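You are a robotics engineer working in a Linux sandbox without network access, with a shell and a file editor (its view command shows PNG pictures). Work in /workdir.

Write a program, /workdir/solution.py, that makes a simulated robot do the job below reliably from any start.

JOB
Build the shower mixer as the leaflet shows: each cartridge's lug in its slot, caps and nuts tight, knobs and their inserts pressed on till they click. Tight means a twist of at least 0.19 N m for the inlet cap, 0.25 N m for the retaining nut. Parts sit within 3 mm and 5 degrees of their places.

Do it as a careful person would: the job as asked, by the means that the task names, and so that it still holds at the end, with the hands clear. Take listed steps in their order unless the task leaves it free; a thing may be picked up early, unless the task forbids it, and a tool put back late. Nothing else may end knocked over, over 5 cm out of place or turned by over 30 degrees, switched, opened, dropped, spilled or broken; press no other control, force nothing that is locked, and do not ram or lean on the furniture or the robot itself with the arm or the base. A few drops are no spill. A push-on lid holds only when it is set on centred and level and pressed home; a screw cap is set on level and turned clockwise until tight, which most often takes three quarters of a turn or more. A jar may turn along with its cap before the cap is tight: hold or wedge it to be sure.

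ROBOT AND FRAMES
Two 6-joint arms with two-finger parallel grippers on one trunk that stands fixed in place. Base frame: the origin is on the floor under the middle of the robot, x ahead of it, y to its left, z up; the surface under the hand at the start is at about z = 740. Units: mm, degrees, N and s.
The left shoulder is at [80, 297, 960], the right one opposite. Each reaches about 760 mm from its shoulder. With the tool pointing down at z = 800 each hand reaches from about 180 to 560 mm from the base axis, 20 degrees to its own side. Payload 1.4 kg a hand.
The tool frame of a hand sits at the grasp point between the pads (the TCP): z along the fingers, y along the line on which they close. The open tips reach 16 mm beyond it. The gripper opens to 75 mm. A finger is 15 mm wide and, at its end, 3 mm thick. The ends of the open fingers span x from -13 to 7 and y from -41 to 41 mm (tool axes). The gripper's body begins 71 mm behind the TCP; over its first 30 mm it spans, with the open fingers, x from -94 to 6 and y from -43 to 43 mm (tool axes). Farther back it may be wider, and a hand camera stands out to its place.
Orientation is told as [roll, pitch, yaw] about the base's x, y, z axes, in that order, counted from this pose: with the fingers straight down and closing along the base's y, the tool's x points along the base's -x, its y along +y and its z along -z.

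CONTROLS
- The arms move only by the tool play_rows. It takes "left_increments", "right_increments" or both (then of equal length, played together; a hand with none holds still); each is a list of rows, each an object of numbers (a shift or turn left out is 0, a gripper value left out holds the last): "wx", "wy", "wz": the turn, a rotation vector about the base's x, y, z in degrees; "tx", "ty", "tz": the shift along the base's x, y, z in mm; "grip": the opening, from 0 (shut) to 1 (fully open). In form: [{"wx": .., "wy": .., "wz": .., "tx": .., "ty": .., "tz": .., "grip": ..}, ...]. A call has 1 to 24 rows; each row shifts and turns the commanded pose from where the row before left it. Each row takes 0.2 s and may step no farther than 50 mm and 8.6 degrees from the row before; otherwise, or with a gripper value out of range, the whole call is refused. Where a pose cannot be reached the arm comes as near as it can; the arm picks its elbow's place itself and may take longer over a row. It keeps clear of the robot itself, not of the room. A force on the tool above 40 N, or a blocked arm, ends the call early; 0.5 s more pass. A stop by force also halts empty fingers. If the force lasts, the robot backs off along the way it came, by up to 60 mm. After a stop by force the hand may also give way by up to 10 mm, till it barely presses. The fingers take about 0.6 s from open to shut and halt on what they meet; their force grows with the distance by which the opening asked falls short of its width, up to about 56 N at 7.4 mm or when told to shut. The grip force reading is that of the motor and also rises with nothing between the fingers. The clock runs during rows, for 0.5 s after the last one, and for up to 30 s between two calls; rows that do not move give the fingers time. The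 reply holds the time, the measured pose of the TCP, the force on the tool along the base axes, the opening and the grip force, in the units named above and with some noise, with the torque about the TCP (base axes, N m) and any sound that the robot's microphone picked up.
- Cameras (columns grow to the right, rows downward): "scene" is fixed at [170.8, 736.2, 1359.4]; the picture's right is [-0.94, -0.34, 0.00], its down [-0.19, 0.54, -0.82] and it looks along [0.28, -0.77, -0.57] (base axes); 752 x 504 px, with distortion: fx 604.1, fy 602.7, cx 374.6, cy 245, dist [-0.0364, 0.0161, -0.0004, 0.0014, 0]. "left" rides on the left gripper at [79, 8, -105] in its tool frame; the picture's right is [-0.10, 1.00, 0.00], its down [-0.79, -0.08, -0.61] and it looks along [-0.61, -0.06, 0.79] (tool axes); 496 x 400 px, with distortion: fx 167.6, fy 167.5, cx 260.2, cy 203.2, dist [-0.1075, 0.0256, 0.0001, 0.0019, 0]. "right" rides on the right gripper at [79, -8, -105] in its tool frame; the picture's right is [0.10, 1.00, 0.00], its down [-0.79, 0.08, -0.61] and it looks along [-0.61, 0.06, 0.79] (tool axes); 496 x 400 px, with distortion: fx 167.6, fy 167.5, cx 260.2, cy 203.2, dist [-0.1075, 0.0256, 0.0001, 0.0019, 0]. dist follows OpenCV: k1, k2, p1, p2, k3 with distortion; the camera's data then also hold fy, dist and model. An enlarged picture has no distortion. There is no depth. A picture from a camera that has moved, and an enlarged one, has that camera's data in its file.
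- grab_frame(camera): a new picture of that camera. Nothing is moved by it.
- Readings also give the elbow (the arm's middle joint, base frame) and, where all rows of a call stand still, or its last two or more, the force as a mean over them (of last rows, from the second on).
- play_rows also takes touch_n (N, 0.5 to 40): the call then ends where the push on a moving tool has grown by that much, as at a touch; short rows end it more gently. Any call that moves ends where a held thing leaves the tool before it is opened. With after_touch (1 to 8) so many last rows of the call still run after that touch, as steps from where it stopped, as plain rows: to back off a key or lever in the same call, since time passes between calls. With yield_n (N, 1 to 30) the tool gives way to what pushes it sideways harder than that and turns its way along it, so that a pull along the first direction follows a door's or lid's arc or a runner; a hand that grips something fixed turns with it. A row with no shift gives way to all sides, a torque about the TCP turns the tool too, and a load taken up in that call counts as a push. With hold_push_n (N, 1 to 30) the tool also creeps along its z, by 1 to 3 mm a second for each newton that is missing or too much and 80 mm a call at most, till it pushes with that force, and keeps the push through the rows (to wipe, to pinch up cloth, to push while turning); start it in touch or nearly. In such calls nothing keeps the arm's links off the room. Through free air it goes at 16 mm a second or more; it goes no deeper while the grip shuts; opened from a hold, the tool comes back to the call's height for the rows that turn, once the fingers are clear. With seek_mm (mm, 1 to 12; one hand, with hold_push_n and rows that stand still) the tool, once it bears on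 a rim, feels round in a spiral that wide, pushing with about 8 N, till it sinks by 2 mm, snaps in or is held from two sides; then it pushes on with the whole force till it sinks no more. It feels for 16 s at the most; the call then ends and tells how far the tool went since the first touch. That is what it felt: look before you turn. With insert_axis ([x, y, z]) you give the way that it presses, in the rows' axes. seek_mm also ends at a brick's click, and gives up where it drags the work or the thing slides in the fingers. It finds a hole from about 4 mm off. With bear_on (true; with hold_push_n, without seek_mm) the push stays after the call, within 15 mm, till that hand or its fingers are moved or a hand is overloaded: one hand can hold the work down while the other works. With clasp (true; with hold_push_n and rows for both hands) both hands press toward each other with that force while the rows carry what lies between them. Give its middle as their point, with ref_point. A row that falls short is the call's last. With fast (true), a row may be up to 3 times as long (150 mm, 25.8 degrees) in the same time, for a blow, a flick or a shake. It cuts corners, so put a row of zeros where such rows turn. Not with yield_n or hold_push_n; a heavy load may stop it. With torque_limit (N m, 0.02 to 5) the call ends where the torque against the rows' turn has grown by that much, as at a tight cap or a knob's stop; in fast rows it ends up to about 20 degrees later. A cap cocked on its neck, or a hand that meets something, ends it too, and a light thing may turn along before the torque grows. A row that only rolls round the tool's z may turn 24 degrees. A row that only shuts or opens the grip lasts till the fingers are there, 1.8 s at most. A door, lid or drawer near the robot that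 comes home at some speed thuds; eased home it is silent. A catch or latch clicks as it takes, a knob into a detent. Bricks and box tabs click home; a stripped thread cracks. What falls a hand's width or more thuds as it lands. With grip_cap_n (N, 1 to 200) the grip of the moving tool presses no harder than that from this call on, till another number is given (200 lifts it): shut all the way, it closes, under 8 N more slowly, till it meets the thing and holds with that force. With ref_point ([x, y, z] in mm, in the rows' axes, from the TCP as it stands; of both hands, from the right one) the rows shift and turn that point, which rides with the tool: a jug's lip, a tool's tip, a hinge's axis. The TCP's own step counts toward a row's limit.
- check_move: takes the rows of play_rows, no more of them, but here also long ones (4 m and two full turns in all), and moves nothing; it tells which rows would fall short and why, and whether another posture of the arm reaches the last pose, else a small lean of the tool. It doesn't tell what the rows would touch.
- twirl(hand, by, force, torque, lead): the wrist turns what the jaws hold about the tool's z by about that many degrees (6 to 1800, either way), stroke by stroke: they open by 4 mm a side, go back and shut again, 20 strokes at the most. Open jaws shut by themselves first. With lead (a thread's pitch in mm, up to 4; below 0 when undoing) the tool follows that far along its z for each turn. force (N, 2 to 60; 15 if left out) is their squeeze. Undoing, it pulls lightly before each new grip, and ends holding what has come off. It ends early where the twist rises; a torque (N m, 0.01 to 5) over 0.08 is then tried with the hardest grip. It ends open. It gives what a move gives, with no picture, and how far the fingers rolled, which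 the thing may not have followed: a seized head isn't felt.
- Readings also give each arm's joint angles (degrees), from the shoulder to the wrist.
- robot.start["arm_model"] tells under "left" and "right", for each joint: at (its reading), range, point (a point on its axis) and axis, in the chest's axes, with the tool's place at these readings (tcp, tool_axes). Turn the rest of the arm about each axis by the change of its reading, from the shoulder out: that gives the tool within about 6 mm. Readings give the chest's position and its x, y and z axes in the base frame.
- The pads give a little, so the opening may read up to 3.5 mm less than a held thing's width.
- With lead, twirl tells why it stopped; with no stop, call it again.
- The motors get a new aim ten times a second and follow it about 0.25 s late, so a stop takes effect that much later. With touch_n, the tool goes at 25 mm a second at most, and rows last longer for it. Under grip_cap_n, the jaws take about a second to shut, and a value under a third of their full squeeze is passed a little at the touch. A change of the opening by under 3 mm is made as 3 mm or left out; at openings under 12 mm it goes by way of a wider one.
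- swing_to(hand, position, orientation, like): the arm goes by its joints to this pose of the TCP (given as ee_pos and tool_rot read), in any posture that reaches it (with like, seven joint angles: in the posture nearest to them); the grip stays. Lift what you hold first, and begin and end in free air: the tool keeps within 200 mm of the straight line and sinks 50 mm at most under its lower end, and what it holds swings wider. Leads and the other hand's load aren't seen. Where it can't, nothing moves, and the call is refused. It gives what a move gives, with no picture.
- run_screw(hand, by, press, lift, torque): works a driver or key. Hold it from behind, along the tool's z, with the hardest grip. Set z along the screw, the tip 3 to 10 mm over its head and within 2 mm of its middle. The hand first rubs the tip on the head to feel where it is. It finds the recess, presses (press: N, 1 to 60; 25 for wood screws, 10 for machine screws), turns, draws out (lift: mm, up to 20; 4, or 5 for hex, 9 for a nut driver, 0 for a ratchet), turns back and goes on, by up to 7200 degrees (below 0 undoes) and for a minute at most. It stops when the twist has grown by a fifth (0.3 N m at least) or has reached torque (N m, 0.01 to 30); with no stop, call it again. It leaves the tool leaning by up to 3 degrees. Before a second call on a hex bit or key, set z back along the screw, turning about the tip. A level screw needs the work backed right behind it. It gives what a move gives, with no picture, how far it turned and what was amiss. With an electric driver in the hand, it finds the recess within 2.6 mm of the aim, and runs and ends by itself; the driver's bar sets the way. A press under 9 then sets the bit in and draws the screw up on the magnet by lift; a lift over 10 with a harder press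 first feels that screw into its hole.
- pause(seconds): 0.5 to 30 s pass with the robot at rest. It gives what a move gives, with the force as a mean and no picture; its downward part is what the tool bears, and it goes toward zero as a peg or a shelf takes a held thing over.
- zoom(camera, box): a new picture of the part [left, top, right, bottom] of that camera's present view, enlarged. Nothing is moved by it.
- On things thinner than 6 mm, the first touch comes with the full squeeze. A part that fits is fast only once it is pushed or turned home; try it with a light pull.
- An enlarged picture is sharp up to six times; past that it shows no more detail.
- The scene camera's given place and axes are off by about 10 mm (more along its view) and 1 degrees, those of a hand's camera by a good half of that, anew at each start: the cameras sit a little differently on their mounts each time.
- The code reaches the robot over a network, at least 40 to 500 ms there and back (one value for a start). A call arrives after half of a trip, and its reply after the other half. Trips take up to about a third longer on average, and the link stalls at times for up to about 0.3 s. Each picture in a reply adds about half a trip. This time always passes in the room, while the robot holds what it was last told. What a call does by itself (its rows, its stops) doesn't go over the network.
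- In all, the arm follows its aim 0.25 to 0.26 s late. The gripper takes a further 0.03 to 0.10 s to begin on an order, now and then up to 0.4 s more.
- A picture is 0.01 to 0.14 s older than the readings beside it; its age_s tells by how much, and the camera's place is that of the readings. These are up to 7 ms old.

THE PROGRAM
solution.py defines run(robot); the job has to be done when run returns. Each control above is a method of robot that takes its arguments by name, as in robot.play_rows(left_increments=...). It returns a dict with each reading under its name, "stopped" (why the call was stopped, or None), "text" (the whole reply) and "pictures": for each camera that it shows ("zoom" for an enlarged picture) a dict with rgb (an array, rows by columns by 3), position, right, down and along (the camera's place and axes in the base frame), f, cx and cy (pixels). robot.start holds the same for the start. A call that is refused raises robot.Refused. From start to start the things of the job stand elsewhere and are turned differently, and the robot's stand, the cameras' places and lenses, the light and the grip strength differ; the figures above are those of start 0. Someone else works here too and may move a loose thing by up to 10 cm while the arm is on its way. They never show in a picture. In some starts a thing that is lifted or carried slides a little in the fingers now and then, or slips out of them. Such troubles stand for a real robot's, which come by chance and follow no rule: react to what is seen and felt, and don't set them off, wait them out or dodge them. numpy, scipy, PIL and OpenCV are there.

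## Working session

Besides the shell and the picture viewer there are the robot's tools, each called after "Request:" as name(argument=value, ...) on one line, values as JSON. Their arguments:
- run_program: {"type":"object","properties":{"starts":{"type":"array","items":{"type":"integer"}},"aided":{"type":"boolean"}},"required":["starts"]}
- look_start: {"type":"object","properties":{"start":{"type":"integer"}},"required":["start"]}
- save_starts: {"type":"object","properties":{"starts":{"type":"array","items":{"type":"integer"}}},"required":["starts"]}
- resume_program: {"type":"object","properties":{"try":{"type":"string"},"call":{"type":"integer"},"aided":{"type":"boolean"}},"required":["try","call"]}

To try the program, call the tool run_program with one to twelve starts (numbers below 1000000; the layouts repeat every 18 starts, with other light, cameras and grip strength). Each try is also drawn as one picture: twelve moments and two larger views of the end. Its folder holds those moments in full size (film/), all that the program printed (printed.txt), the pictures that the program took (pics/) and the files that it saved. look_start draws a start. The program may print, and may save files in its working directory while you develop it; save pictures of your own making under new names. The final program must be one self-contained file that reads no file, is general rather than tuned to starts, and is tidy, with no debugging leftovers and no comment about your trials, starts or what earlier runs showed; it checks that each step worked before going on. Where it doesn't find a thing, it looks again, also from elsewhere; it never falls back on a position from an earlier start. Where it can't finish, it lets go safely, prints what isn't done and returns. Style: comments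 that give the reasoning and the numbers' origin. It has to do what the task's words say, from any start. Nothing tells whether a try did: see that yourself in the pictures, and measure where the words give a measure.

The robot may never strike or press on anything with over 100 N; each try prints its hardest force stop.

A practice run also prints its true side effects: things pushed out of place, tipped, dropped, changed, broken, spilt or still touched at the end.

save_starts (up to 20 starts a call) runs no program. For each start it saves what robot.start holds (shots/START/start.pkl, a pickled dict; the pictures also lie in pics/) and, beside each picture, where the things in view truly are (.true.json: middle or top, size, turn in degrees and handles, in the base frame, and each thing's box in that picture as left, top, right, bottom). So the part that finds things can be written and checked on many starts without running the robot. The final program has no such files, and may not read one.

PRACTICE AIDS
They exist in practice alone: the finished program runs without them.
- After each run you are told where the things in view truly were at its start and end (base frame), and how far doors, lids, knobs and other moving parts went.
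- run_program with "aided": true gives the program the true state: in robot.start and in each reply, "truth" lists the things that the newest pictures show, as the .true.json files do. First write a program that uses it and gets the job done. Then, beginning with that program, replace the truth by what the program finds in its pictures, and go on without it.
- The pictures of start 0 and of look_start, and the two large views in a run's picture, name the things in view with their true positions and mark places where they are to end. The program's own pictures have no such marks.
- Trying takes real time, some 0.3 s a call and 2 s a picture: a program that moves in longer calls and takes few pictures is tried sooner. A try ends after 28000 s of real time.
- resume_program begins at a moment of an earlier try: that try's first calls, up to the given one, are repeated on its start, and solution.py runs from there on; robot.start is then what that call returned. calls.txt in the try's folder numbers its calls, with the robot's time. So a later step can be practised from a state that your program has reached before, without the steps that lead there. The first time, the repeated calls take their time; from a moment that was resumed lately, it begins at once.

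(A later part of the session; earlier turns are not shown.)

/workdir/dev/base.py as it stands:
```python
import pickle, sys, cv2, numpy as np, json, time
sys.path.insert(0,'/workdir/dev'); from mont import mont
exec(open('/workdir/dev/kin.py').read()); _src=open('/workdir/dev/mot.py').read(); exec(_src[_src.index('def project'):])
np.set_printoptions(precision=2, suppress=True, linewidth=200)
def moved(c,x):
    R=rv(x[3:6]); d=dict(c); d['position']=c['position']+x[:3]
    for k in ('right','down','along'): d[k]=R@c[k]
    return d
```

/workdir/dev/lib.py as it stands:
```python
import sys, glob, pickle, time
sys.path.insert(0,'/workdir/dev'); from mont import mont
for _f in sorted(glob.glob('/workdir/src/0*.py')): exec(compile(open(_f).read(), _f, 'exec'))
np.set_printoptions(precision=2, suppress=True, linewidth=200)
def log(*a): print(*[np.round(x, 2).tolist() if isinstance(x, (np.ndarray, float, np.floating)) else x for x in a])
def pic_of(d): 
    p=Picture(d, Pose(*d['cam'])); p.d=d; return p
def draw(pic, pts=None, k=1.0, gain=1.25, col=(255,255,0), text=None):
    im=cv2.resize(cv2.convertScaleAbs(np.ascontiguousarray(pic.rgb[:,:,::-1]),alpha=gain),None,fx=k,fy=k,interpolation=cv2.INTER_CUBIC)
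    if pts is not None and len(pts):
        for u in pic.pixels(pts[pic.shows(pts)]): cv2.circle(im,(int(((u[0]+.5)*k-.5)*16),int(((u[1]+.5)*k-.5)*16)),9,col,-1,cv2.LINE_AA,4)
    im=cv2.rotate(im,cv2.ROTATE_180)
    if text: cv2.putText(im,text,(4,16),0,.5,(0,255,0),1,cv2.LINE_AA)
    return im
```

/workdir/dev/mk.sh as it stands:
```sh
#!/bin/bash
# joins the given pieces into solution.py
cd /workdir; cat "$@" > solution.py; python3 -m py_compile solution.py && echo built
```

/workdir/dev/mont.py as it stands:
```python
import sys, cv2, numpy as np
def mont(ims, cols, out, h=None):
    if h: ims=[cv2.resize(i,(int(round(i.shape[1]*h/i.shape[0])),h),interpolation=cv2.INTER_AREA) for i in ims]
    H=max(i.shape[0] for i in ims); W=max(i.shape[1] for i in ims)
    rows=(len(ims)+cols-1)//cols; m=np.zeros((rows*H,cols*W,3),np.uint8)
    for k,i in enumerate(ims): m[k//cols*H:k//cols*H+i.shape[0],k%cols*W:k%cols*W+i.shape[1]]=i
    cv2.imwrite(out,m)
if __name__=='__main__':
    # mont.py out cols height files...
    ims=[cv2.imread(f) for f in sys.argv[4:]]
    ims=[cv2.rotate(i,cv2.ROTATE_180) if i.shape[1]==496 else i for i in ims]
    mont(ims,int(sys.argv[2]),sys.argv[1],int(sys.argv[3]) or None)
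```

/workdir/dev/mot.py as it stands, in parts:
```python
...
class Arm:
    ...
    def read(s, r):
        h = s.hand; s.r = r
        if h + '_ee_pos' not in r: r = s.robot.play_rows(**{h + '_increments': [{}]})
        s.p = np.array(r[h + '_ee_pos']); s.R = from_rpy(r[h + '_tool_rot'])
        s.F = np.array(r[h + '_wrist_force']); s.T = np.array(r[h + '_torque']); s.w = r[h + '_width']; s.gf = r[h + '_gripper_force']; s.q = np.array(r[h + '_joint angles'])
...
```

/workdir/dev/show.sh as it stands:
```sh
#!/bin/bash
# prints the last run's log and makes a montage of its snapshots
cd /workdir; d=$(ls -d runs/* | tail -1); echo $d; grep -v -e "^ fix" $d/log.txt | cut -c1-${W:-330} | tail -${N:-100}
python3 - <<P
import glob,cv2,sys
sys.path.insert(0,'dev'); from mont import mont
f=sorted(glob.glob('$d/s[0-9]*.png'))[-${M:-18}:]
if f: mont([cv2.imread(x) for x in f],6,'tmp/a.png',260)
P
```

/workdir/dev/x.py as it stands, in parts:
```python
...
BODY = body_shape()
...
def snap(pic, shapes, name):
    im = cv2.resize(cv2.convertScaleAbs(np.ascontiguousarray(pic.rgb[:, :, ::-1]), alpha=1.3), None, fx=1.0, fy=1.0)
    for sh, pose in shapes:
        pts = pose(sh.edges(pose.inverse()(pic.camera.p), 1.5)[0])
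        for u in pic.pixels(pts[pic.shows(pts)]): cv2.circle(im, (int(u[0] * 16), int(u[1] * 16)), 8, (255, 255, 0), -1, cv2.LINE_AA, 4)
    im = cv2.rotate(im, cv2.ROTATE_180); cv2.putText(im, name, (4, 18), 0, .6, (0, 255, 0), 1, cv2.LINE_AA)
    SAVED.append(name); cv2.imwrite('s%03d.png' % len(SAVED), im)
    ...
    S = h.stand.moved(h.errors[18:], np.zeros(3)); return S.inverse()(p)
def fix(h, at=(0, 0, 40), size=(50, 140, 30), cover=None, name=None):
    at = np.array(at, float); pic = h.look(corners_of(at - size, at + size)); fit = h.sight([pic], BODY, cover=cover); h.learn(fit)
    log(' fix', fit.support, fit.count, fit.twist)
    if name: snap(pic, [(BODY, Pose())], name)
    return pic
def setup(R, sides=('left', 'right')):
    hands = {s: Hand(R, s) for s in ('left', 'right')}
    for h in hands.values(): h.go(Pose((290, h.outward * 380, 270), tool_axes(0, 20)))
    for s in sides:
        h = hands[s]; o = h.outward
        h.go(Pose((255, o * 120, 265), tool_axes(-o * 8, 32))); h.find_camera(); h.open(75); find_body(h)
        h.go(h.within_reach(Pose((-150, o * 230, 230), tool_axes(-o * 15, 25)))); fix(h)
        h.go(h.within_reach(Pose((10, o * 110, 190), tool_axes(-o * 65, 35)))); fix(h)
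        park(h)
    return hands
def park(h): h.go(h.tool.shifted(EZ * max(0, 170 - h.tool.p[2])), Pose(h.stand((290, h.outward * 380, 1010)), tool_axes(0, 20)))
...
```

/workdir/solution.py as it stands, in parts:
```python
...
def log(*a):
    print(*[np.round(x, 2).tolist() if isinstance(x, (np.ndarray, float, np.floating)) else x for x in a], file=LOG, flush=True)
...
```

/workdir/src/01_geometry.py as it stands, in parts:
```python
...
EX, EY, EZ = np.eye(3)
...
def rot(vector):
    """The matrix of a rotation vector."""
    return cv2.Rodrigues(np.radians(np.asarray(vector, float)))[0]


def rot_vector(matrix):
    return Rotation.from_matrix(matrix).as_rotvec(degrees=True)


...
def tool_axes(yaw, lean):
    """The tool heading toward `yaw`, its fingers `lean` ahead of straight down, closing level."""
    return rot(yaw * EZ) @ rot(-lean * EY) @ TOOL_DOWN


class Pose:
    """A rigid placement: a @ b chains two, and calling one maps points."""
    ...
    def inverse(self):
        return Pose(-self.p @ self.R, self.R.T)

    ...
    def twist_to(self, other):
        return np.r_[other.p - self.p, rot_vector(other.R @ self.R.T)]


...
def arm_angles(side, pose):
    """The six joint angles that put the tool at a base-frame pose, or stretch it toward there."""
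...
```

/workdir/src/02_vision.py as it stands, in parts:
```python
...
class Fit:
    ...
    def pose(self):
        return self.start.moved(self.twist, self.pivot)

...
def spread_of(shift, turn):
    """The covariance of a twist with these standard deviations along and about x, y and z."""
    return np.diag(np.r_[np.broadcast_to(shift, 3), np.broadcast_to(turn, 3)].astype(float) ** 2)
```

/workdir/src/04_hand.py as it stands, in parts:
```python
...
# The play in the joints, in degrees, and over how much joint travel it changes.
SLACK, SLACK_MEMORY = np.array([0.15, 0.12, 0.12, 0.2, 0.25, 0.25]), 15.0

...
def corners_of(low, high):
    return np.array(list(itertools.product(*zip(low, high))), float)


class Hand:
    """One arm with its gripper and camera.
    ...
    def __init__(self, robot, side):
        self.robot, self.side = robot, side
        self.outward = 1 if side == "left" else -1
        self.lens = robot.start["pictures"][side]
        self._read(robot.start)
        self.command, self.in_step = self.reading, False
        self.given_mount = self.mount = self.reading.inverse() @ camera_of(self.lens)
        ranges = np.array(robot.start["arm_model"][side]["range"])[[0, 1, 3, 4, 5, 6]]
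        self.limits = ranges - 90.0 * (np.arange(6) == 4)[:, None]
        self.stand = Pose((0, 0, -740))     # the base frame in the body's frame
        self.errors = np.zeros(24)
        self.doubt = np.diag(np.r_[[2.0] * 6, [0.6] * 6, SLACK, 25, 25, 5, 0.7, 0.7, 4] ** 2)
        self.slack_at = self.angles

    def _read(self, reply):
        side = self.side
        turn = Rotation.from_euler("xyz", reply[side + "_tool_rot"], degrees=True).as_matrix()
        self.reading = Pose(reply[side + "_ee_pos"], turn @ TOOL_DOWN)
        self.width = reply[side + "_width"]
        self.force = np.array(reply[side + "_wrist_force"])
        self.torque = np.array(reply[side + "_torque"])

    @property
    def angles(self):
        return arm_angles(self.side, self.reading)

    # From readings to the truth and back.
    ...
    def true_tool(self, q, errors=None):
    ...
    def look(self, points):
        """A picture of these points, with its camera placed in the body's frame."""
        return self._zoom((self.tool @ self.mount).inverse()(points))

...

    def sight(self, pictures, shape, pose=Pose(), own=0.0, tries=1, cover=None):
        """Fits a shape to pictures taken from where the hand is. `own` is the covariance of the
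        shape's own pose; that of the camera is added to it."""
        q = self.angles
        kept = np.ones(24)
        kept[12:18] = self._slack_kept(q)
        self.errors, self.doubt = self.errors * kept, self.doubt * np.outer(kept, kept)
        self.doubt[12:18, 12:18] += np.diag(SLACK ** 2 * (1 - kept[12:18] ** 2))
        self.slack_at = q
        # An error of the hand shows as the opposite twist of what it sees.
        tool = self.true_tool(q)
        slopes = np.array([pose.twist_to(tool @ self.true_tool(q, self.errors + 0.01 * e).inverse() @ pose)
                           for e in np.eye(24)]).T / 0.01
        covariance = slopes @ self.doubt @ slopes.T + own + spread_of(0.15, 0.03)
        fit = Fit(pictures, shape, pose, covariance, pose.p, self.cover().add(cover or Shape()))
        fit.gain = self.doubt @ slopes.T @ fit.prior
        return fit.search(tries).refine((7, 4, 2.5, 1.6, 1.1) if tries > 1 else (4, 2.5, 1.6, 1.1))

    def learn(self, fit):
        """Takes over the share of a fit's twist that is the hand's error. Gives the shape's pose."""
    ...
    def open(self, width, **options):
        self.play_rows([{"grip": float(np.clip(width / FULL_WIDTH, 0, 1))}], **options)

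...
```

```bash
cd /workdir && dev/show.sh
```

```text
runs/017_start0
2.109999895095825 [569.15, 22.41, 0.0] 0.72
2.1500000953674316 [587.06, 66.3, 0.0] 0.68
CHECKPOINT setup 30
 see check valve 0.72 [-11.35, 18.66, -8.74, 0.8, 1.05, 0.02] [-184.76, 237.74, -0.43]
 see check valve 0.66 [0.87, 0.06, 1.78, 0.8, -0.26, 0.01] [-183.77, 236.06, 0.09]
 down [-0.48, -0.17, -0.46, -0.15, 0.11, 0.1]
 shut 0.0 11.1
 in hand 0.29 [0.21, 0.26, -0.29, 9.47, -2.33, -3.99] 0.0
 hover [-0.05, -2.09, 5.14]
 hover [3.14, -0.22, 9.59]
 hover [-1.77, 1.36, 4.06]
slid foot [-0.15, -0.6, 51.51] tilt [-0.01, 0.06] F [0.1, 0.4, 0.3] T [0.03, 0.01, -0.04] w 0.0 | 
 truth slid {'name': 'check valve', 'centre': [393.0, 251.0, 748.0], 'size': [16.0, 16.0, 15.0], 'yaw': -77.0, 'tilt': 0, 'foot_top_z': [740.0, 755.0]}
 truth released {'name': 'check valve', 'centre': [393.0, 251.0, 748.0], 'size': [16.0, 16.0, 15.0], 'yaw': -77.0, 'tilt': 0, 'foot_top_z': [740.0, 755.0]}
 see inlet filter 0.6 [-7.17, 12.96, 1.62, 0.32, -0.57, 0.02] [-262.7, 123.44, 0.07]
 see inlet filter 0.57 [1.96, -0.53, 2.13, -0.23, -0.43, -0.01] [-262.97, 124.29, 0.14]
 down [-1.59, 1.42, -0.5, 0.06, 0.16, -0.12]
 shut 0.0 7.0
 in hand 0.36 [2.23, 1.01, -3.35, 9.85, 0.98, -4.63] 0.0
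 hover [1.79, 0.63, 5.95]
 hover [-0.63, 1.12, 6.39]
 hover [0.07, 0.18, 6.9]
slid foot [-0.3, 0.24, 50.1] tilt [0.12, 0.06] F [-0.3, -0.3, -0.1] T [0.01, 0.0, -0.01] w 0.0 | 
 truth slid {'name': 'inlet filter', 'centre': [314.0, 142.0, 747.0], 'size': [16.0, 16.0, 14.0], 'yaw': 10.0, 'tilt': 0, 'foot_top_z': [740.0, 754.0]}
 truth released {'name': 'inlet filter', 'centre': [314.0, 142.0, 747.0], 'size': [16.0, 16.0, 14.0], 'yaw': 10.0, 'tilt': 0, 'foot_top_z': [740.0, 754.0]}
CHECKPOINT filter 74
 see inlet cap 0.6 [-9.94, 13.47, -16.97, 1.82, 2.21, -0.06] [-197.4, -35.09, -0.65]
 see inlet cap 0.58 [-3.72, 3.45, -0.68, -0.3, -0.66, -0.1] [-202.98, -30.94, -0.09]
 down [-0.43, 1.71, -1.57, 0.23, 0.34, 0.07]
 shut 0.0 41.7
 in hand 0.18 [-0.21, -0.28, 2.67, 0.84, -3.99, -0.45] 0.0
 hover [-0.01, -0.16, 7.66]
slid foot [-0.15, -0.79, 53.58] tilt [0.01, 0.05] F [0.1, -0.7, 0.1] T [0.01, 0.0, 0.0] w 0.0 | 
 truth slid {'name': 'inlet cap', 'centre': [374.0, -5.0, 750.0], 'size': [30.0, 30.0, 20.0], 'yaw': -170.0, 'tilt': 0, 'foot_top_z': [740.0, 760.0]}
push foot [-2.3, 0.3, 35.9] tilt [0.22, -0.09] F [-0.1, 1.5, 1.0] T [0.02, 0.02, 0.03] w 0.0 | 
 truth push {'name': 'inlet cap', 'centre': [374.0, -5.0, 750.0], 'size': [30.0, 30.0, 20.0], 'yaw': -170.0, 'tilt': 0, 'foot_top_z': [740.0, 760.0]}
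CHECKPOINT cap 91
turn foot [-5.17, 2.68, 25.01] tilt [1.01, -0.66] F [2.7, 0.1, -0.4] T [0.01, -0.01, 0.0] w 0.0 | 
turn foot [-5.81, 5.7, 16.73] tilt [0.76, -1.5] F [-3.2, 0.7, 0.3] T [0.02, -0.04, -0.04] w 0.0 | 
turn foot [-4.42, 9.45, 8.98] tilt [-0.35, -2.07] F [-2.5, 0.5, 0.0] T [0.03, -0.05, 0.02] w 0.0 | 
 truth turned {'name': 'inlet cap', 'centre': [374.0, -5.0, 750.0], 'size': [30.0, 30.0, 20.0], 'yaw': -170.0, 'tilt': 0, 'foot_top_z': [740.0, 760.0]}
regrip 21.3
turn foot [-4.14, 8.1, 2.67] tilt [0.8, -1.02] F [-2.6, 1.6, 0.2] T [-0.28, -0.26, -0.39] w 21.7 | stopped in row 3 (left hand): the torque grew by the amount asked; the commanded pose is now the measured one
 truth turned {'name': 'inlet cap', 'centre': [374.0, -5.0, 750.0], 'size': [30.0, 30.0, 20.0], 'yaw': -170.0, 'tilt': 0, 'foot_top_z': [740.0, 760.0]}
```

View /workdir/tmp/a.png

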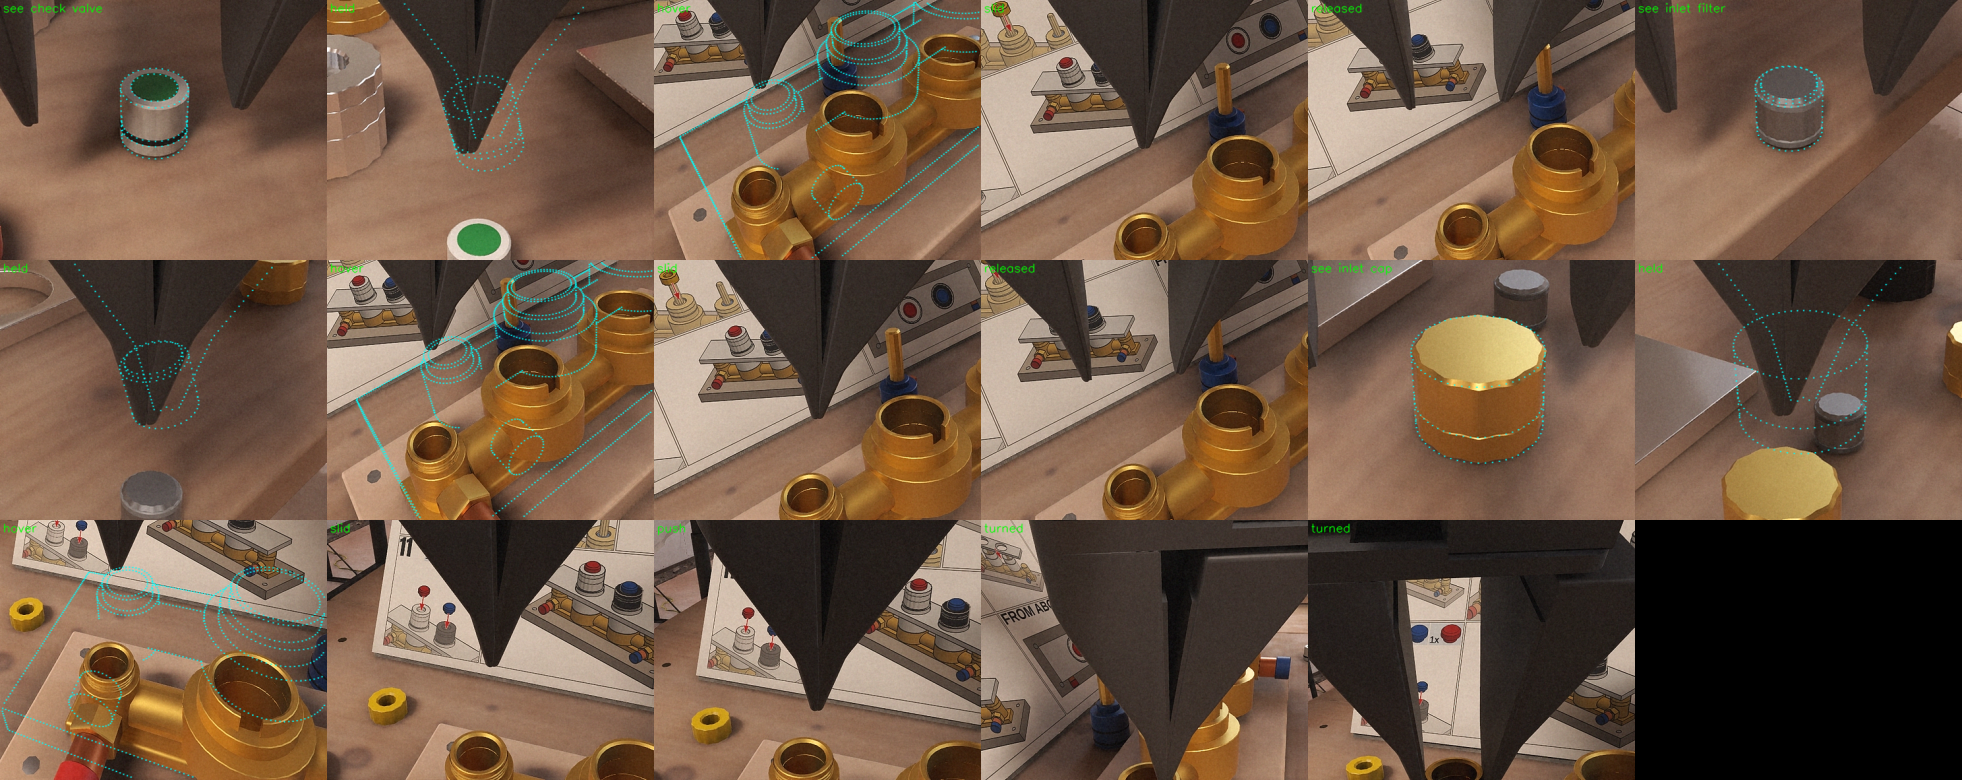

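```bash
cd /workdir && head -12 runs/017_start0/log.txt; python3 dev/mont.py tmp/a.png 4 300 $(ls runs/017_start0/pics/*zoom.png | head -8)
```

```text
2.109999895095825 [569.15, 22.41, 0.0] 0.72
 fix 0.3 1305 [-5.66, -3.28, -8.28, -0.26, 0.67, -1.78]
 fix 0.33 835 [0.34, 5.89, -22.53, 0.63, 1.11, -0.28]
2.1500000953674316 [587.06, 66.3, 0.0] 0.68
 fix 0.68 1264 [-3.95, -19.36, -42.24, -1.5, 2.49, -0.3]
 fix 0.68 1039 [-7.2, 0.49, -1.55, -0.19, 0.8, -0.18]
CHECKPOINT setup 30
 see check valve 0.72 [-11.35, 18.66, -8.74, 0.8, 1.05, 0.02] [-184.76, 237.74, -0.43]
 see check valve 0.66 [0.87, 0.06, 1.78, 0.8, -0.26, 0.01] [-183.77, 236.06, 0.09]
 down [-0.48, -0.17, -0.46, -0.15, 0.11, 0.1]
 shut 0.0 11.1
 in hand 0.29 [0.21, 0.26, -0.29, 9.47, -2.33, -3.99] 0.0
```

View /workdir/tmp/a.png

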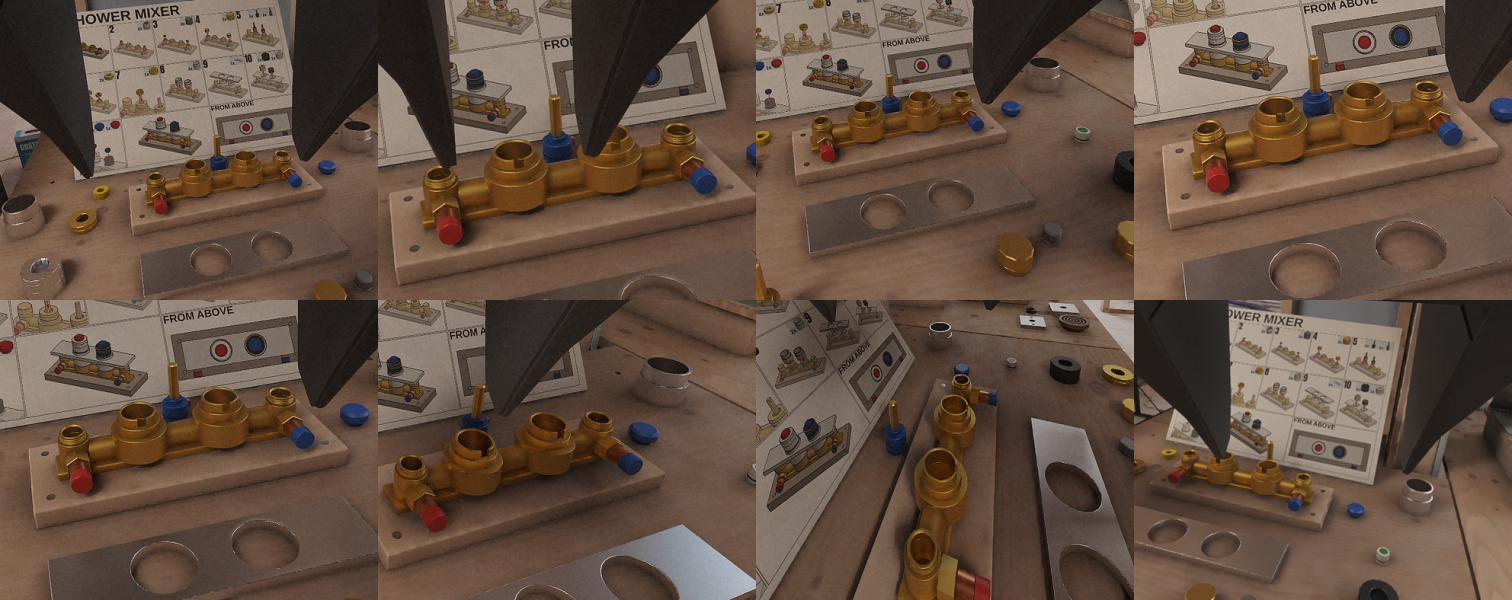

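```bash
cd /workdir && python3 - <<'E'
exec(open('/workdir/dev/lib.py').read())
D=pickle.load(open('/workdir/runs/014_start0/data.pkl','rb'))
B=Pose((570.3,38.6,740),rot(.2*EZ))
for d in D['pics']:
    if 'body' in d['tag']:
        rd=Pose(*d['read']); t=B@Pose(*d['tool']); tw=rd.twist_to(t)
        print(d['side'],d['tag'],rd.p,arm_angles(d['side'],rd),'err',tw,'tool axes',tw[3:]@rd.R,'dq',arm_angles(d['side'],t)-arm_angles(d['side'],rd))
E
python3 tmp/t8.py | head -30
```

```text
left Abody [ 253.86  120.11 1003.83] [-50.37 -17.34 115.79  56.73  20.76  37.78] err [ 1.    6.35 -0.83  3.28  0.55  1.6 ] tool axes [-3.54  1.    0.31] dq [-0.23  2.01 -1.75  3.03  2.25  1.11]
left Bbody [419.17 247.34 987.79] [ -6.53   2.69 102.08  46.54  -5.93  -7.8 ] err [-5.14  1.06 -2.41  1.03  2.96  1.63] tool axes [-0.98  3.09 -1.41] dq [-0.47  1.48 -1.91  3.35  1.56  1.56]
left Cbody [587.98 145.89 949.76] [-10.76  47.71  48.15  57.01 -29.07 -48.88] err [-5.04  4.17 -1.71  2.03  2.16  1.87] tool axes [-0.19  2.85 -2.04] dq [-0.32  0.82 -2.09  3.11  2.39  1.43]
right Abody [ 255.79 -121.3  1005.83] [ 49.92 -17.46 115.52  56.73 -20.72 -37.19] err [-2.45 -7.62  3.3  -3.97 -0.1   0.06] tool axes [ 3.31  0.46 -2.15] dq [ 1.14  1.13 -1.91  3.75 -2.82  0.06]
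right Bbody [ 419.06 -175.05  989.72] [18.19  6.18 97.89 46.89  1.14 -4.43] err [-4.1  -5.44  1.85 -2.88  1.13  0.41] tool axes [ 2.03  1.85 -1.47] dq [ 0.47  0.54 -1.65  3.09 -2.13  1.06]
right Cbody [570.31 -77.93 937.56] [18.33 49.58 47.5  54.48 26.48 38.92] err [-3.83 -6.96 -0.75 -2.85 -0.27  0.19] tool axes [ 1.07  2.45 -1.05] dq [ 0.25 -0.83  0.86  1.2  -2.5   1.38]
[-0. -0. -0.] [-0. -0.  0.]
left off+mount [  0.16   2.93  -3.87   3.99   1.31   1.09   0.    -0.     0.     0.     0.    -0.   -16.52   2.45   8.26  -0.27  -0.09  -0.47   0.    -0.     0.     0.    -0.    -0.  ] 
   med [0.57 0.74 1.16 0.21 0.4  0.08]
left +sag [  0.36   6.24  -3.33   4.84   1.43   1.09   0.    -0.25  -0.37   1.12   0.15   0.   -14.62   1.07   9.53   0.12  -0.09  -0.35   0.    -0.     0.    -0.    -0.     0.  ] 
   med [0.44 1.49 0.53 0.11 0.14 0.09]
left +base [ -0.49   2.78  -2.59   3.36   0.92   1.84  -0.    -0.11   0.27   1.52  -0.04  -0.   -13.78   2.75  13.47  -0.58  -0.12  -0.53  11.97   1.86  -1.64  -0.38  -1.08  -0.12] 
   med [0.53 1.11 0.47 0.08 0.16 0.11]
[[ 0.73 -0.18 -0.43 -0.   -0.38 -0.22]
 [-0.08 -0.12  0.83  0.02  0.15 -0.02]
 [ 3.07  0.92  0.59 -0.13  0.18  0.03]
 [ 1.46  2.03 -1.23 -0.36 -0.09 -0.11]
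 [-0.01  0.34  0.97  0.06  0.07 -0.11]
 [-0.45 -6.23 -1.97  1.01 -1.65  0.19]
 [-0.28 -0.24 -0.17 -0.14 -0.09 -0.22]
 [-0.04 -0.04  0.74  0.05  0.05  0.03]
 [ 1.55 -1.3  -0.16  0.08 -0.1   0.5 ]
 [ 0.23  0.18 -3.09  0.07 -1.43  0.14]
 [-0.76 -7.33  0.28  2.38 -1.76  0.51]
 [-0.61 -1.55 -0.21  0.06  0.01 -0.09]
 [ 1.61 -0.15  0.14  0.01 -1.39 -0.01]
 [-0.74 -9.33 -0.08  0.25  0.09  1.69]
 [-0.08  1.6   0.19  0.    0.25 -0.02]
 [ 0.36  3.03 -0.51 -0.25 -0.18 -0.02]]
right off+mount [ 0.55  1.36 -1.91  3.03 -2.24  0.39  0.   -0.    0.    0.    0.    0.   -7.04 -6.17 -3.35 -0.26 -0.71  0.12  0.    0.   -0.   -0.   -0.    0.  ] 
   med [0.77 1.62 0.95 0.12 0.08 0.17]
right +sag [ 0.24  2.55 -5.11  3.47 -2.3   0.6  -0.   -0.1   0.48  0.67  0.22  0.   -6.17 -3.08 -1.29 -0.45 -0.65  0.05  0.    0.    0.   -0.   -0.    0.  ] 
   med [1.01 0.72 0.59 0.13 0.09 0.17]
right +base [ 0.07  0.87 -1.54  3.1  -1.66  0.66 -0.   -0.02  0.02  0.98  0.19 -0.   -4.06 -6.55 -1.47 -0.48 -0.67  0.07  2.64  5.67 -1.47 -0.52 -0.38  0.02] 
   med [0.53 0.7  0.56 0.1  0.13 0.09]
[[-1.26 -0.18 -1.    0.23 -0.08  0.2 ]
```

```bash
cd /workdir && python3 - <<'E'
exec(open('/workdir/dev/lib.py').read())
D=pickle.load(open('/workdir/runs/014_start0/data.pkl','rb'))
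class R: start=pickle.load(open('/workdir/shots/0/start.pkl','rb'))
h=Hand(R,'left'); V=[d for d in D['pics'] if 'body' in d['tag'] and d['side']=='left']
h.stand=Pose(*V[0]['stand']); print(h.stand.p, rot_vector(h.stand.R))
for d in V:
    h.reading=Pose(*d['read']); q=h.angles; T=Pose(*d['tool'])
    for it in range(2):
        tool=h.true_tool(q); pose=Pose()
        J=np.array([pose.twist_to(tool @ h.true_tool(q, h.errors + 0.01 * e).inverse() @ pose) for e in np.eye(24)]).T/.01
        z=pose.twist_to(tool@T.inverse()); S=J@h.doubt@J.T+spread_of(.5,.1); K=h.doubt@J.T@np.linalg.inv(S)
        print(d['tag'],'innov',z,'sd',np.sqrt(np.diag(S)))
        h.errors+=K@z; h.doubt=h.doubt-K@J@h.doubt
        if d['tag']=='Abody' and it==0: print(J[:,:6])
    print(h.errors)
E
```

```text
[-575.15   32.2  -740.  ] [ 0.  0. -4.]
Abody innov [-6.94  1.13  9.57 -3.3  -0.43 -5.4 ] sd [37.77 45.42 51.31  4.52  3.44  4.86]
[[-5.71  2.24  4.8   5.04 -6.58 -1.31]
 [-8.63 -3.12 -6.69 -7.03 -6.62 -1.53]
 [-0.    9.32 10.69  6.31 -3.34 -0.6 ]
 [-0.   -0.81 -0.81 -0.81 -0.53  0.52]
 [-0.   -0.58 -0.58 -0.58  0.74 -0.11]
 [-1.    0.    0.    0.   -0.42 -0.85]]
Abody innov [-2.   -0.83  0.67 -0.02  0.13 -0.03] sd [1.52 1.18 0.91 0.15 0.17 0.14]
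[-0.42  2.11 -0.57  0.1   1.37 -0.2   0.    0.61 -0.28  0.   -0.02  0.   -0.    0.   -0.    0.    0.   -0.    0.08 -5.07  1.27  0.82  0.24  5.43]
Bbody innov [  1.02  23.52 -23.07   1.45   0.86   0.  ] sd [ 5.74  5.55 15.41  0.42  1.65  0.16]
Bbody innov [-0.4   0.43 -1.27  0.09  0.09 -0.02] sd [0.73 0.7  0.69 0.14 0.13 0.12]
[ -1.57   1.82  -0.29   3.25   1.52   1.11   0.    -0.02  -0.16   0.04  -1.08   0.    -0.02  -0.    -0.    -0.01  -0.08   0.01  18.86 -20.27   7.98  -0.19  -0.78   5.34]
Cbody innov [-5.91 -4.93 -2.65 -0.68  1.1  -0.43] sd [2.38 2.21 7.21 0.22 0.78 0.13]
Cbody innov [-0.32 -0.44  0.42 -0.33  0.24 -0.05] sd [0.75 0.66 0.67 0.12 0.12 0.11]
[ -2.91   1.61  -0.71   5.1    1.93  -0.06   0.    -0.05  -0.28   0.03   1.69   0.    -0.16   0.01   0.01   0.07  -0.65   0.1   31.7  -10.81   5.38  -0.98  -1.02   7.64]
```

```bash
cd /workdir && python3 - <<'E'
exec(open('/workdir/dev/lib.py').read())
D=pickle.load(open('/workdir/runs/014_start0/data.pkl','rb'))
class R: start=pickle.load(open('/workdir/shots/0/start.pkl','rb'))
h=Hand(R,'left'); V=[d for d in D['pics'] if 'body' in d['tag'] and d['side']=='left']
h.stand=Pose(*V[0]['stand'])
e0=np.zeros(24); e0[:6]=[-.3,1.5,-1.9,3.1,2,1.3]; e0[18:]=[5.6,-30.4,0,0,0,3.8]
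for d in V:
    h.reading=Pose(*d['read']); q=h.angles; T=Pose(*d['tool']); print('resid', Pose().twist_to(h.true_tool(q,e0)@T.inverse()))
for d in V:
    h.reading=Pose(*d['read']); q=h.angles; T=h.true_tool(q,e0)
    for it in range(2):
        tool=h.true_tool(q); pose=Pose()
        J=np.array([pose.twist_to(tool @ h.true_tool(q, h.errors + 0.01 * e).inverse() @ pose) for e in np.eye(24)]).T/.01
        z=pose.twist_to(tool@T.inverse()); S=J@h.doubt@J.T+spread_of(.5,.1); K=h.doubt@J.T@np.linalg.inv(S)
        print(d['tag'],'innov',z,'sd',np.sqrt(np.diag(S)), 'lin', J@(e0-h.errors))
        h.errors+=K@z; h.doubt=h.doubt-K@J@h.doubt
    print(h.errors)
E
```

```text
resid [ 0.09 -3.78  4.87 -0.7  -0.19  0.  ]
resid [ 3.15  4.95 -0.83  0.47 -0.3   0.12]
resid [-4.55 -0.94 -6.48 -0.14  0.85 -0.25]
Abody innov [-6.66  4.67  4.53 -2.58 -0.27 -5.4 ] sd [37.77 45.42 51.31  4.52  3.44  4.86] lin [-8.91  4.01  5.76 -2.58 -0.24 -5.44]
Abody innov [-1.9  -0.47  0.56 -0.01  0.1  -0.02] sd [1.52 1.17 0.85 0.15 0.16 0.14] lin [-1.65 -0.38  0.68 -0.01  0.07 -0.03]
[-0.5   1.74 -0.57  0.19  1.08 -0.32 -0.    0.5  -0.29  0.01 -0.02 -0.   -0.    0.   -0.    0.    0.   -0.    1.16 -4.25  1.28  0.71  0.25  5.73]
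Bbody innov [  1.02  15.87 -12.62   0.57   0.26  -0.13] sd [ 5.75  5.71 15.39  0.42  1.68  0.16] lin [  0.89  16.23 -13.27   0.56   0.26  -0.13]
Bbody innov [-0.2   0.48 -0.43  0.03  0.03 -0.05] sd [0.7  0.68 0.69 0.14 0.13 0.12] lin [-0.08  0.43 -0.54  0.03  0.04 -0.05]
[ -1.66   1.28  -0.27   1.98   1.67   1.39  -0.     0.1   -0.15   0.03  -0.35  -0.    -0.    -0.    -0.    -0.01  -0.02   0.03  11.8  -14.95   3.95   0.35  -0.1    5.2 ]
Cbody innov [-2.42  0.9  -6.31  0.09  0.62 -0.05] sd [2.43 2.41 7.43 0.22 0.8  0.13] lin [-2.3   0.89 -6.43  0.09  0.63 -0.05]
Cbody innov [ 0.   -0.16 -0.16  0.   -0.04 -0.02] sd [0.65 0.65 0.67 0.12 0.12 0.11] lin [ 0.18 -0.28 -0.15 -0.   -0.04 -0.02]
[ -2.08   1.83  -0.65   2.06   2.09   1.39  -0.    -0.02  -0.1    0.08  -0.04  -0.    -0.03   0.01   0.01  -0.01  -0.03  -0.    12.36 -14.35   4.03  -0.01   0.08   5.46]
```

```bash
cd /workdir && python3 - <<'E'
s=open('/workdir/src/04_hand.py').read()
s=s.replace('''        self.doubt = np.diag(np.r_[[2.0] * 6, [0.6] * 6, SLACK, 25, 25, 5, 0.7, 0.7, 4] ** 2)
        self.slack_at = self.angles
''','''        self.slack_at = self.angles
        self.doubt = self._first_doubt()

    def _first_doubt(self):
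        """The joints may be off by degrees, but together leave the fingertips within millimetres."""
        information = np.diag(1 / np.r_[[3.0] * 6, [0.6] * 6, SLACK, 25, 25, 3, 0.4, 0.4, 4] ** 2)
        for p, yaw, lean in (((350, 300, 950), 0, 0), ((550, 100, 800), -30, 30)):
            pose = Pose(p * np.array([1, self.outward, 1]), tool_axes(self.outward * yaw, lean))
            q = arm_angles(self.side, pose)
            slopes = np.array([self.true_tool(q, e / 100).p - self.true_tool(q).p
                               for e in np.eye(24)[:12]]) * 100
            information[:12, :12] += slopes @ slopes.T / 7.0 ** 2
        return np.linalg.inv(information)
''')
s=s.replace("np.array([0.15, 0.12, 0.12, 0.2, 0.25, 0.25]), 15.0","np.array([0.15, 0.2, 0.2, 0.3, 0.35, 0.35]), 15.0")
s=s.replace('''    def sight(self, pictures, shape, pose=Pose(), own=0.0, tries=1, cover=None):''','''    def sight(self, pictures, shape, pose=Pose(), own=0.0, tries=1, cover=None):''')
open('/workdir/src/04_hand.py','w').write(s)
s=open('/workdir/dev/x.py').read()
a=s.index('def fix('); b=s.index('def setup(')
s=s[:a]+'''def fix(h, at=(0, 0, 40), size=(50, 140, 30), cover=None, name=None):
    at = np.array(at, float); pic = h.look(corners_of(at - size, at + size)); fit = h.sight([pic], BODY, cover=cover)
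    if fit.support < .5:
        log('POOR', fit.support); h.doubt = h.doubt * 4
        pic = h.look(corners_of((-60, -160, 0), (60, 160, 70))); fit = h.sight([pic], BODY, cover=cover, tries=5)
    if fit.support >= .5: h.learn(fit)
    log(' fix', fit.support, fit.count, fit.twist, 'sd', np.sqrt(np.diag(fit.covariance)))
    if name: snap(pic, [(BODY, Pose())], name)
    return pic
'''+s[b:]
s=s.replace("        park(h)\n","        log(h.errors); park(h)\n")
open('/workdir/dev/x.py','w').write(s)
E
dev/mk.sh src/0[1-5]*.py dev/dbg.py dev/x.py dev/m2.py
```

```text
built
```

Request:
run_program(starts=[0], aided=true)

```text
start 0: the program crashed; ended at 41 s after 34 calls; force stops 1, the hardest at 40 N; side effects: none; picture: runs/018_start0/film.png
truly, at the start (base frame, mm): check valve middle [393.0, 251.0, 748.0], turned -77.0 degrees; inlet filter middle [314.0, 142.0, 747.0], turned 10.0 degrees; check valve middle [501.0, -183.0, 748.0], turned 107.0 degrees; inlet filter middle [382.0, -52.0, 747.0], turned -11.0 degrees; thermostatic cartridge middle [360.0, 203.0, 780.0], turned -5.0 degrees; trim sleeve middle [585.0, 321.0, 761.0], turned -146.0 degrees; diverter cartridge middle [639.0, 24.0, 774.0], turned 0.0 degrees; trim sleeve middle [640.0, -227.0, 761.0], turned -32.0 degrees; temperature stop ring middle [632.0, 219.0, 745.0], turned 90.0 degrees; face plate middle [450.0, 52.0, 744.0], turned 90.0 degrees; inlet cap middle [353.0, -111.0, 750.0], turned -145.0 degrees; inlet cap middle [370.0, -6.0, 750.0], turned -165.0 degrees; retaining nut middle [566.0, 241.0, 746.0], turned -91.0 degrees; temperature knob middle [469.0, 274.0, 756.0], turned 125.0 degrees; knob insert middle [370.0, 306.0, 748.0], turned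 172.0 degrees; retaining nut middle [344.0, -197.0, 746.0], turned 71.0 degrees
truly, at the end (base frame, mm): check valve middle [428.0, 289.0, 748.0], turned -80.0 degrees; inlet filter middle [314.0, 142.0, 747.0], turned 10.0 degrees; check valve middle [501.0, -183.0, 748.0], turned 107.0 degrees; inlet filter middle [382.0, -52.0, 747.0], turned -11.0 degrees; thermostatic cartridge middle [360.0, 203.0, 780.0], turned -5.0 degrees; trim sleeve middle [585.0, 321.0, 761.0], turned -146.0 degrees; diverter cartridge middle [639.0, 24.0, 774.0], turned 0.0 degrees; trim sleeve middle [640.0, -227.0, 761.0], turned -32.0 degrees; temperature stop ring middle [632.0, 219.0, 745.0], turned 90.0 degrees; face plate middle [450.0, 52.0, 744.0], turned 90.0 degrees; inlet cap middle [353.0, -111.0, 750.0], turned -145.0 degrees; inlet cap middle [370.0, -6.0, 750.0], turned -165.0 degrees; retaining nut middle [566.0, 241.0, 746.0], turned -91.0 degrees; temperature knob middle [471.0, 275.0, 756.0], turned 127.0 degrees; knob insert middle [370.0, 306.0, 748.0], turned 172.0 degrees; retaining nut middle [344.0, -197.0, 746.0], turned 71.0 degrees
Traceback (most recent call last):
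  File "solution.py", line 918, in run
    held = pick(h, kind, xy, height, 25, force=15)
  File "solution.py", line 876, in pick
    if own > 5: h.go(grasp_pose(pose.p, height + 10, yaw, lean), settle=True)
                ~~~~^^^^^^^^^^^^^^^^^^^^^^^^^^^^^^^^^^^^^^^^^^^^^^^^^^^^^^^^^
  File "solution.py", line 738, in go
    raise Trouble(f"the {self.side} arm was stopped on its way")
<run_path>.Trouble: the left arm was stopped on its way
```

```bash
cd /workdir && head -10 $(ls -d runs/* | tail -1)/log.txt; N=45 M=6 dev/show.sh
```

```text
2.059999942779541 [580.0, 4.0, 0.0] 0.71
 fix 0.68 1260 [4.41, 19.48, -0.17, 0.98, -1.77, -0.23] sd [5.2, 6.23, 5.52, 0.58, 0.79, 0.55]
 fix 0.71 767 [-0.86, -1.84, 3.35, -0.29, -0.13, -0.24] sd [4.01, 3.76, 6.3, 0.46, 0.78, 0.45]
[-0.25, 1.75, -1.06, 2.83, 1.72, 0.98, -0.0, -0.1, -0.07, 0.18, -0.08, -0.0, 0.0, 0.03, -0.01, -0.09, 0.17, 0.08, 12.07, -32.66, 0.71, 0.24, -0.09, 0.26]
2.1600000858306885 [591.63, 66.37, 0.0] 0.68
 fix 0.68 1323 [5.48, -6.81, -4.11, -0.26, -0.61, -0.18] sd [4.98, 5.22, 5.71, 0.53, 0.67, 0.52]
 fix 0.68 1056 [-8.57, 6.6, 9.54, 0.41, 0.14, 0.13] sd [4.1, 3.86, 6.4, 0.48, 0.74, 0.46]
[-0.43, 3.51, -0.96, 1.15, -1.72, 0.12, -0.0, -0.15, -0.23, -0.04, -0.02, -0.0, -0.13, 0.06, -0.12, -0.43, -0.22, 0.16, 3.7, 26.22, 1.22, -1.15, 0.16, -2.59]
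CHECKPOINT setup 30
 see check valve 0.22 [42.06, -15.29, -13.79, 0.59, 2.08, -0.05] [-127.56, 196.52, 1.81]
runs/018_start0
2.059999942779541 [580.0, 4.0, 0.0] 0.71
[-0.25, 1.75, -1.06, 2.83, 1.72, 0.98, -0.0, -0.1, -0.07, 0.18, -0.08, -0.0, 0.0, 0.03, -0.01, -0.09, 0.17, 0.08, 12.07, -32.66, 0.71, 0.24, -0.09, 0.26]
2.1600000858306885 [591.63, 66.37, 0.0] 0.68
[-0.43, 3.51, -0.96, 1.15, -1.72, 0.12, -0.0, -0.15, -0.23, -0.04, -0.02, -0.0, -0.13, 0.06, -0.12, -0.43, -0.22, 0.16, 3.7, 26.22, 1.22, -1.15, 0.16, -2.59]
CHECKPOINT setup 30
 see check valve 0.22 [42.06, -15.29, -13.79, 0.59, 2.08, -0.05] [-127.56, 196.52, 1.81]
```

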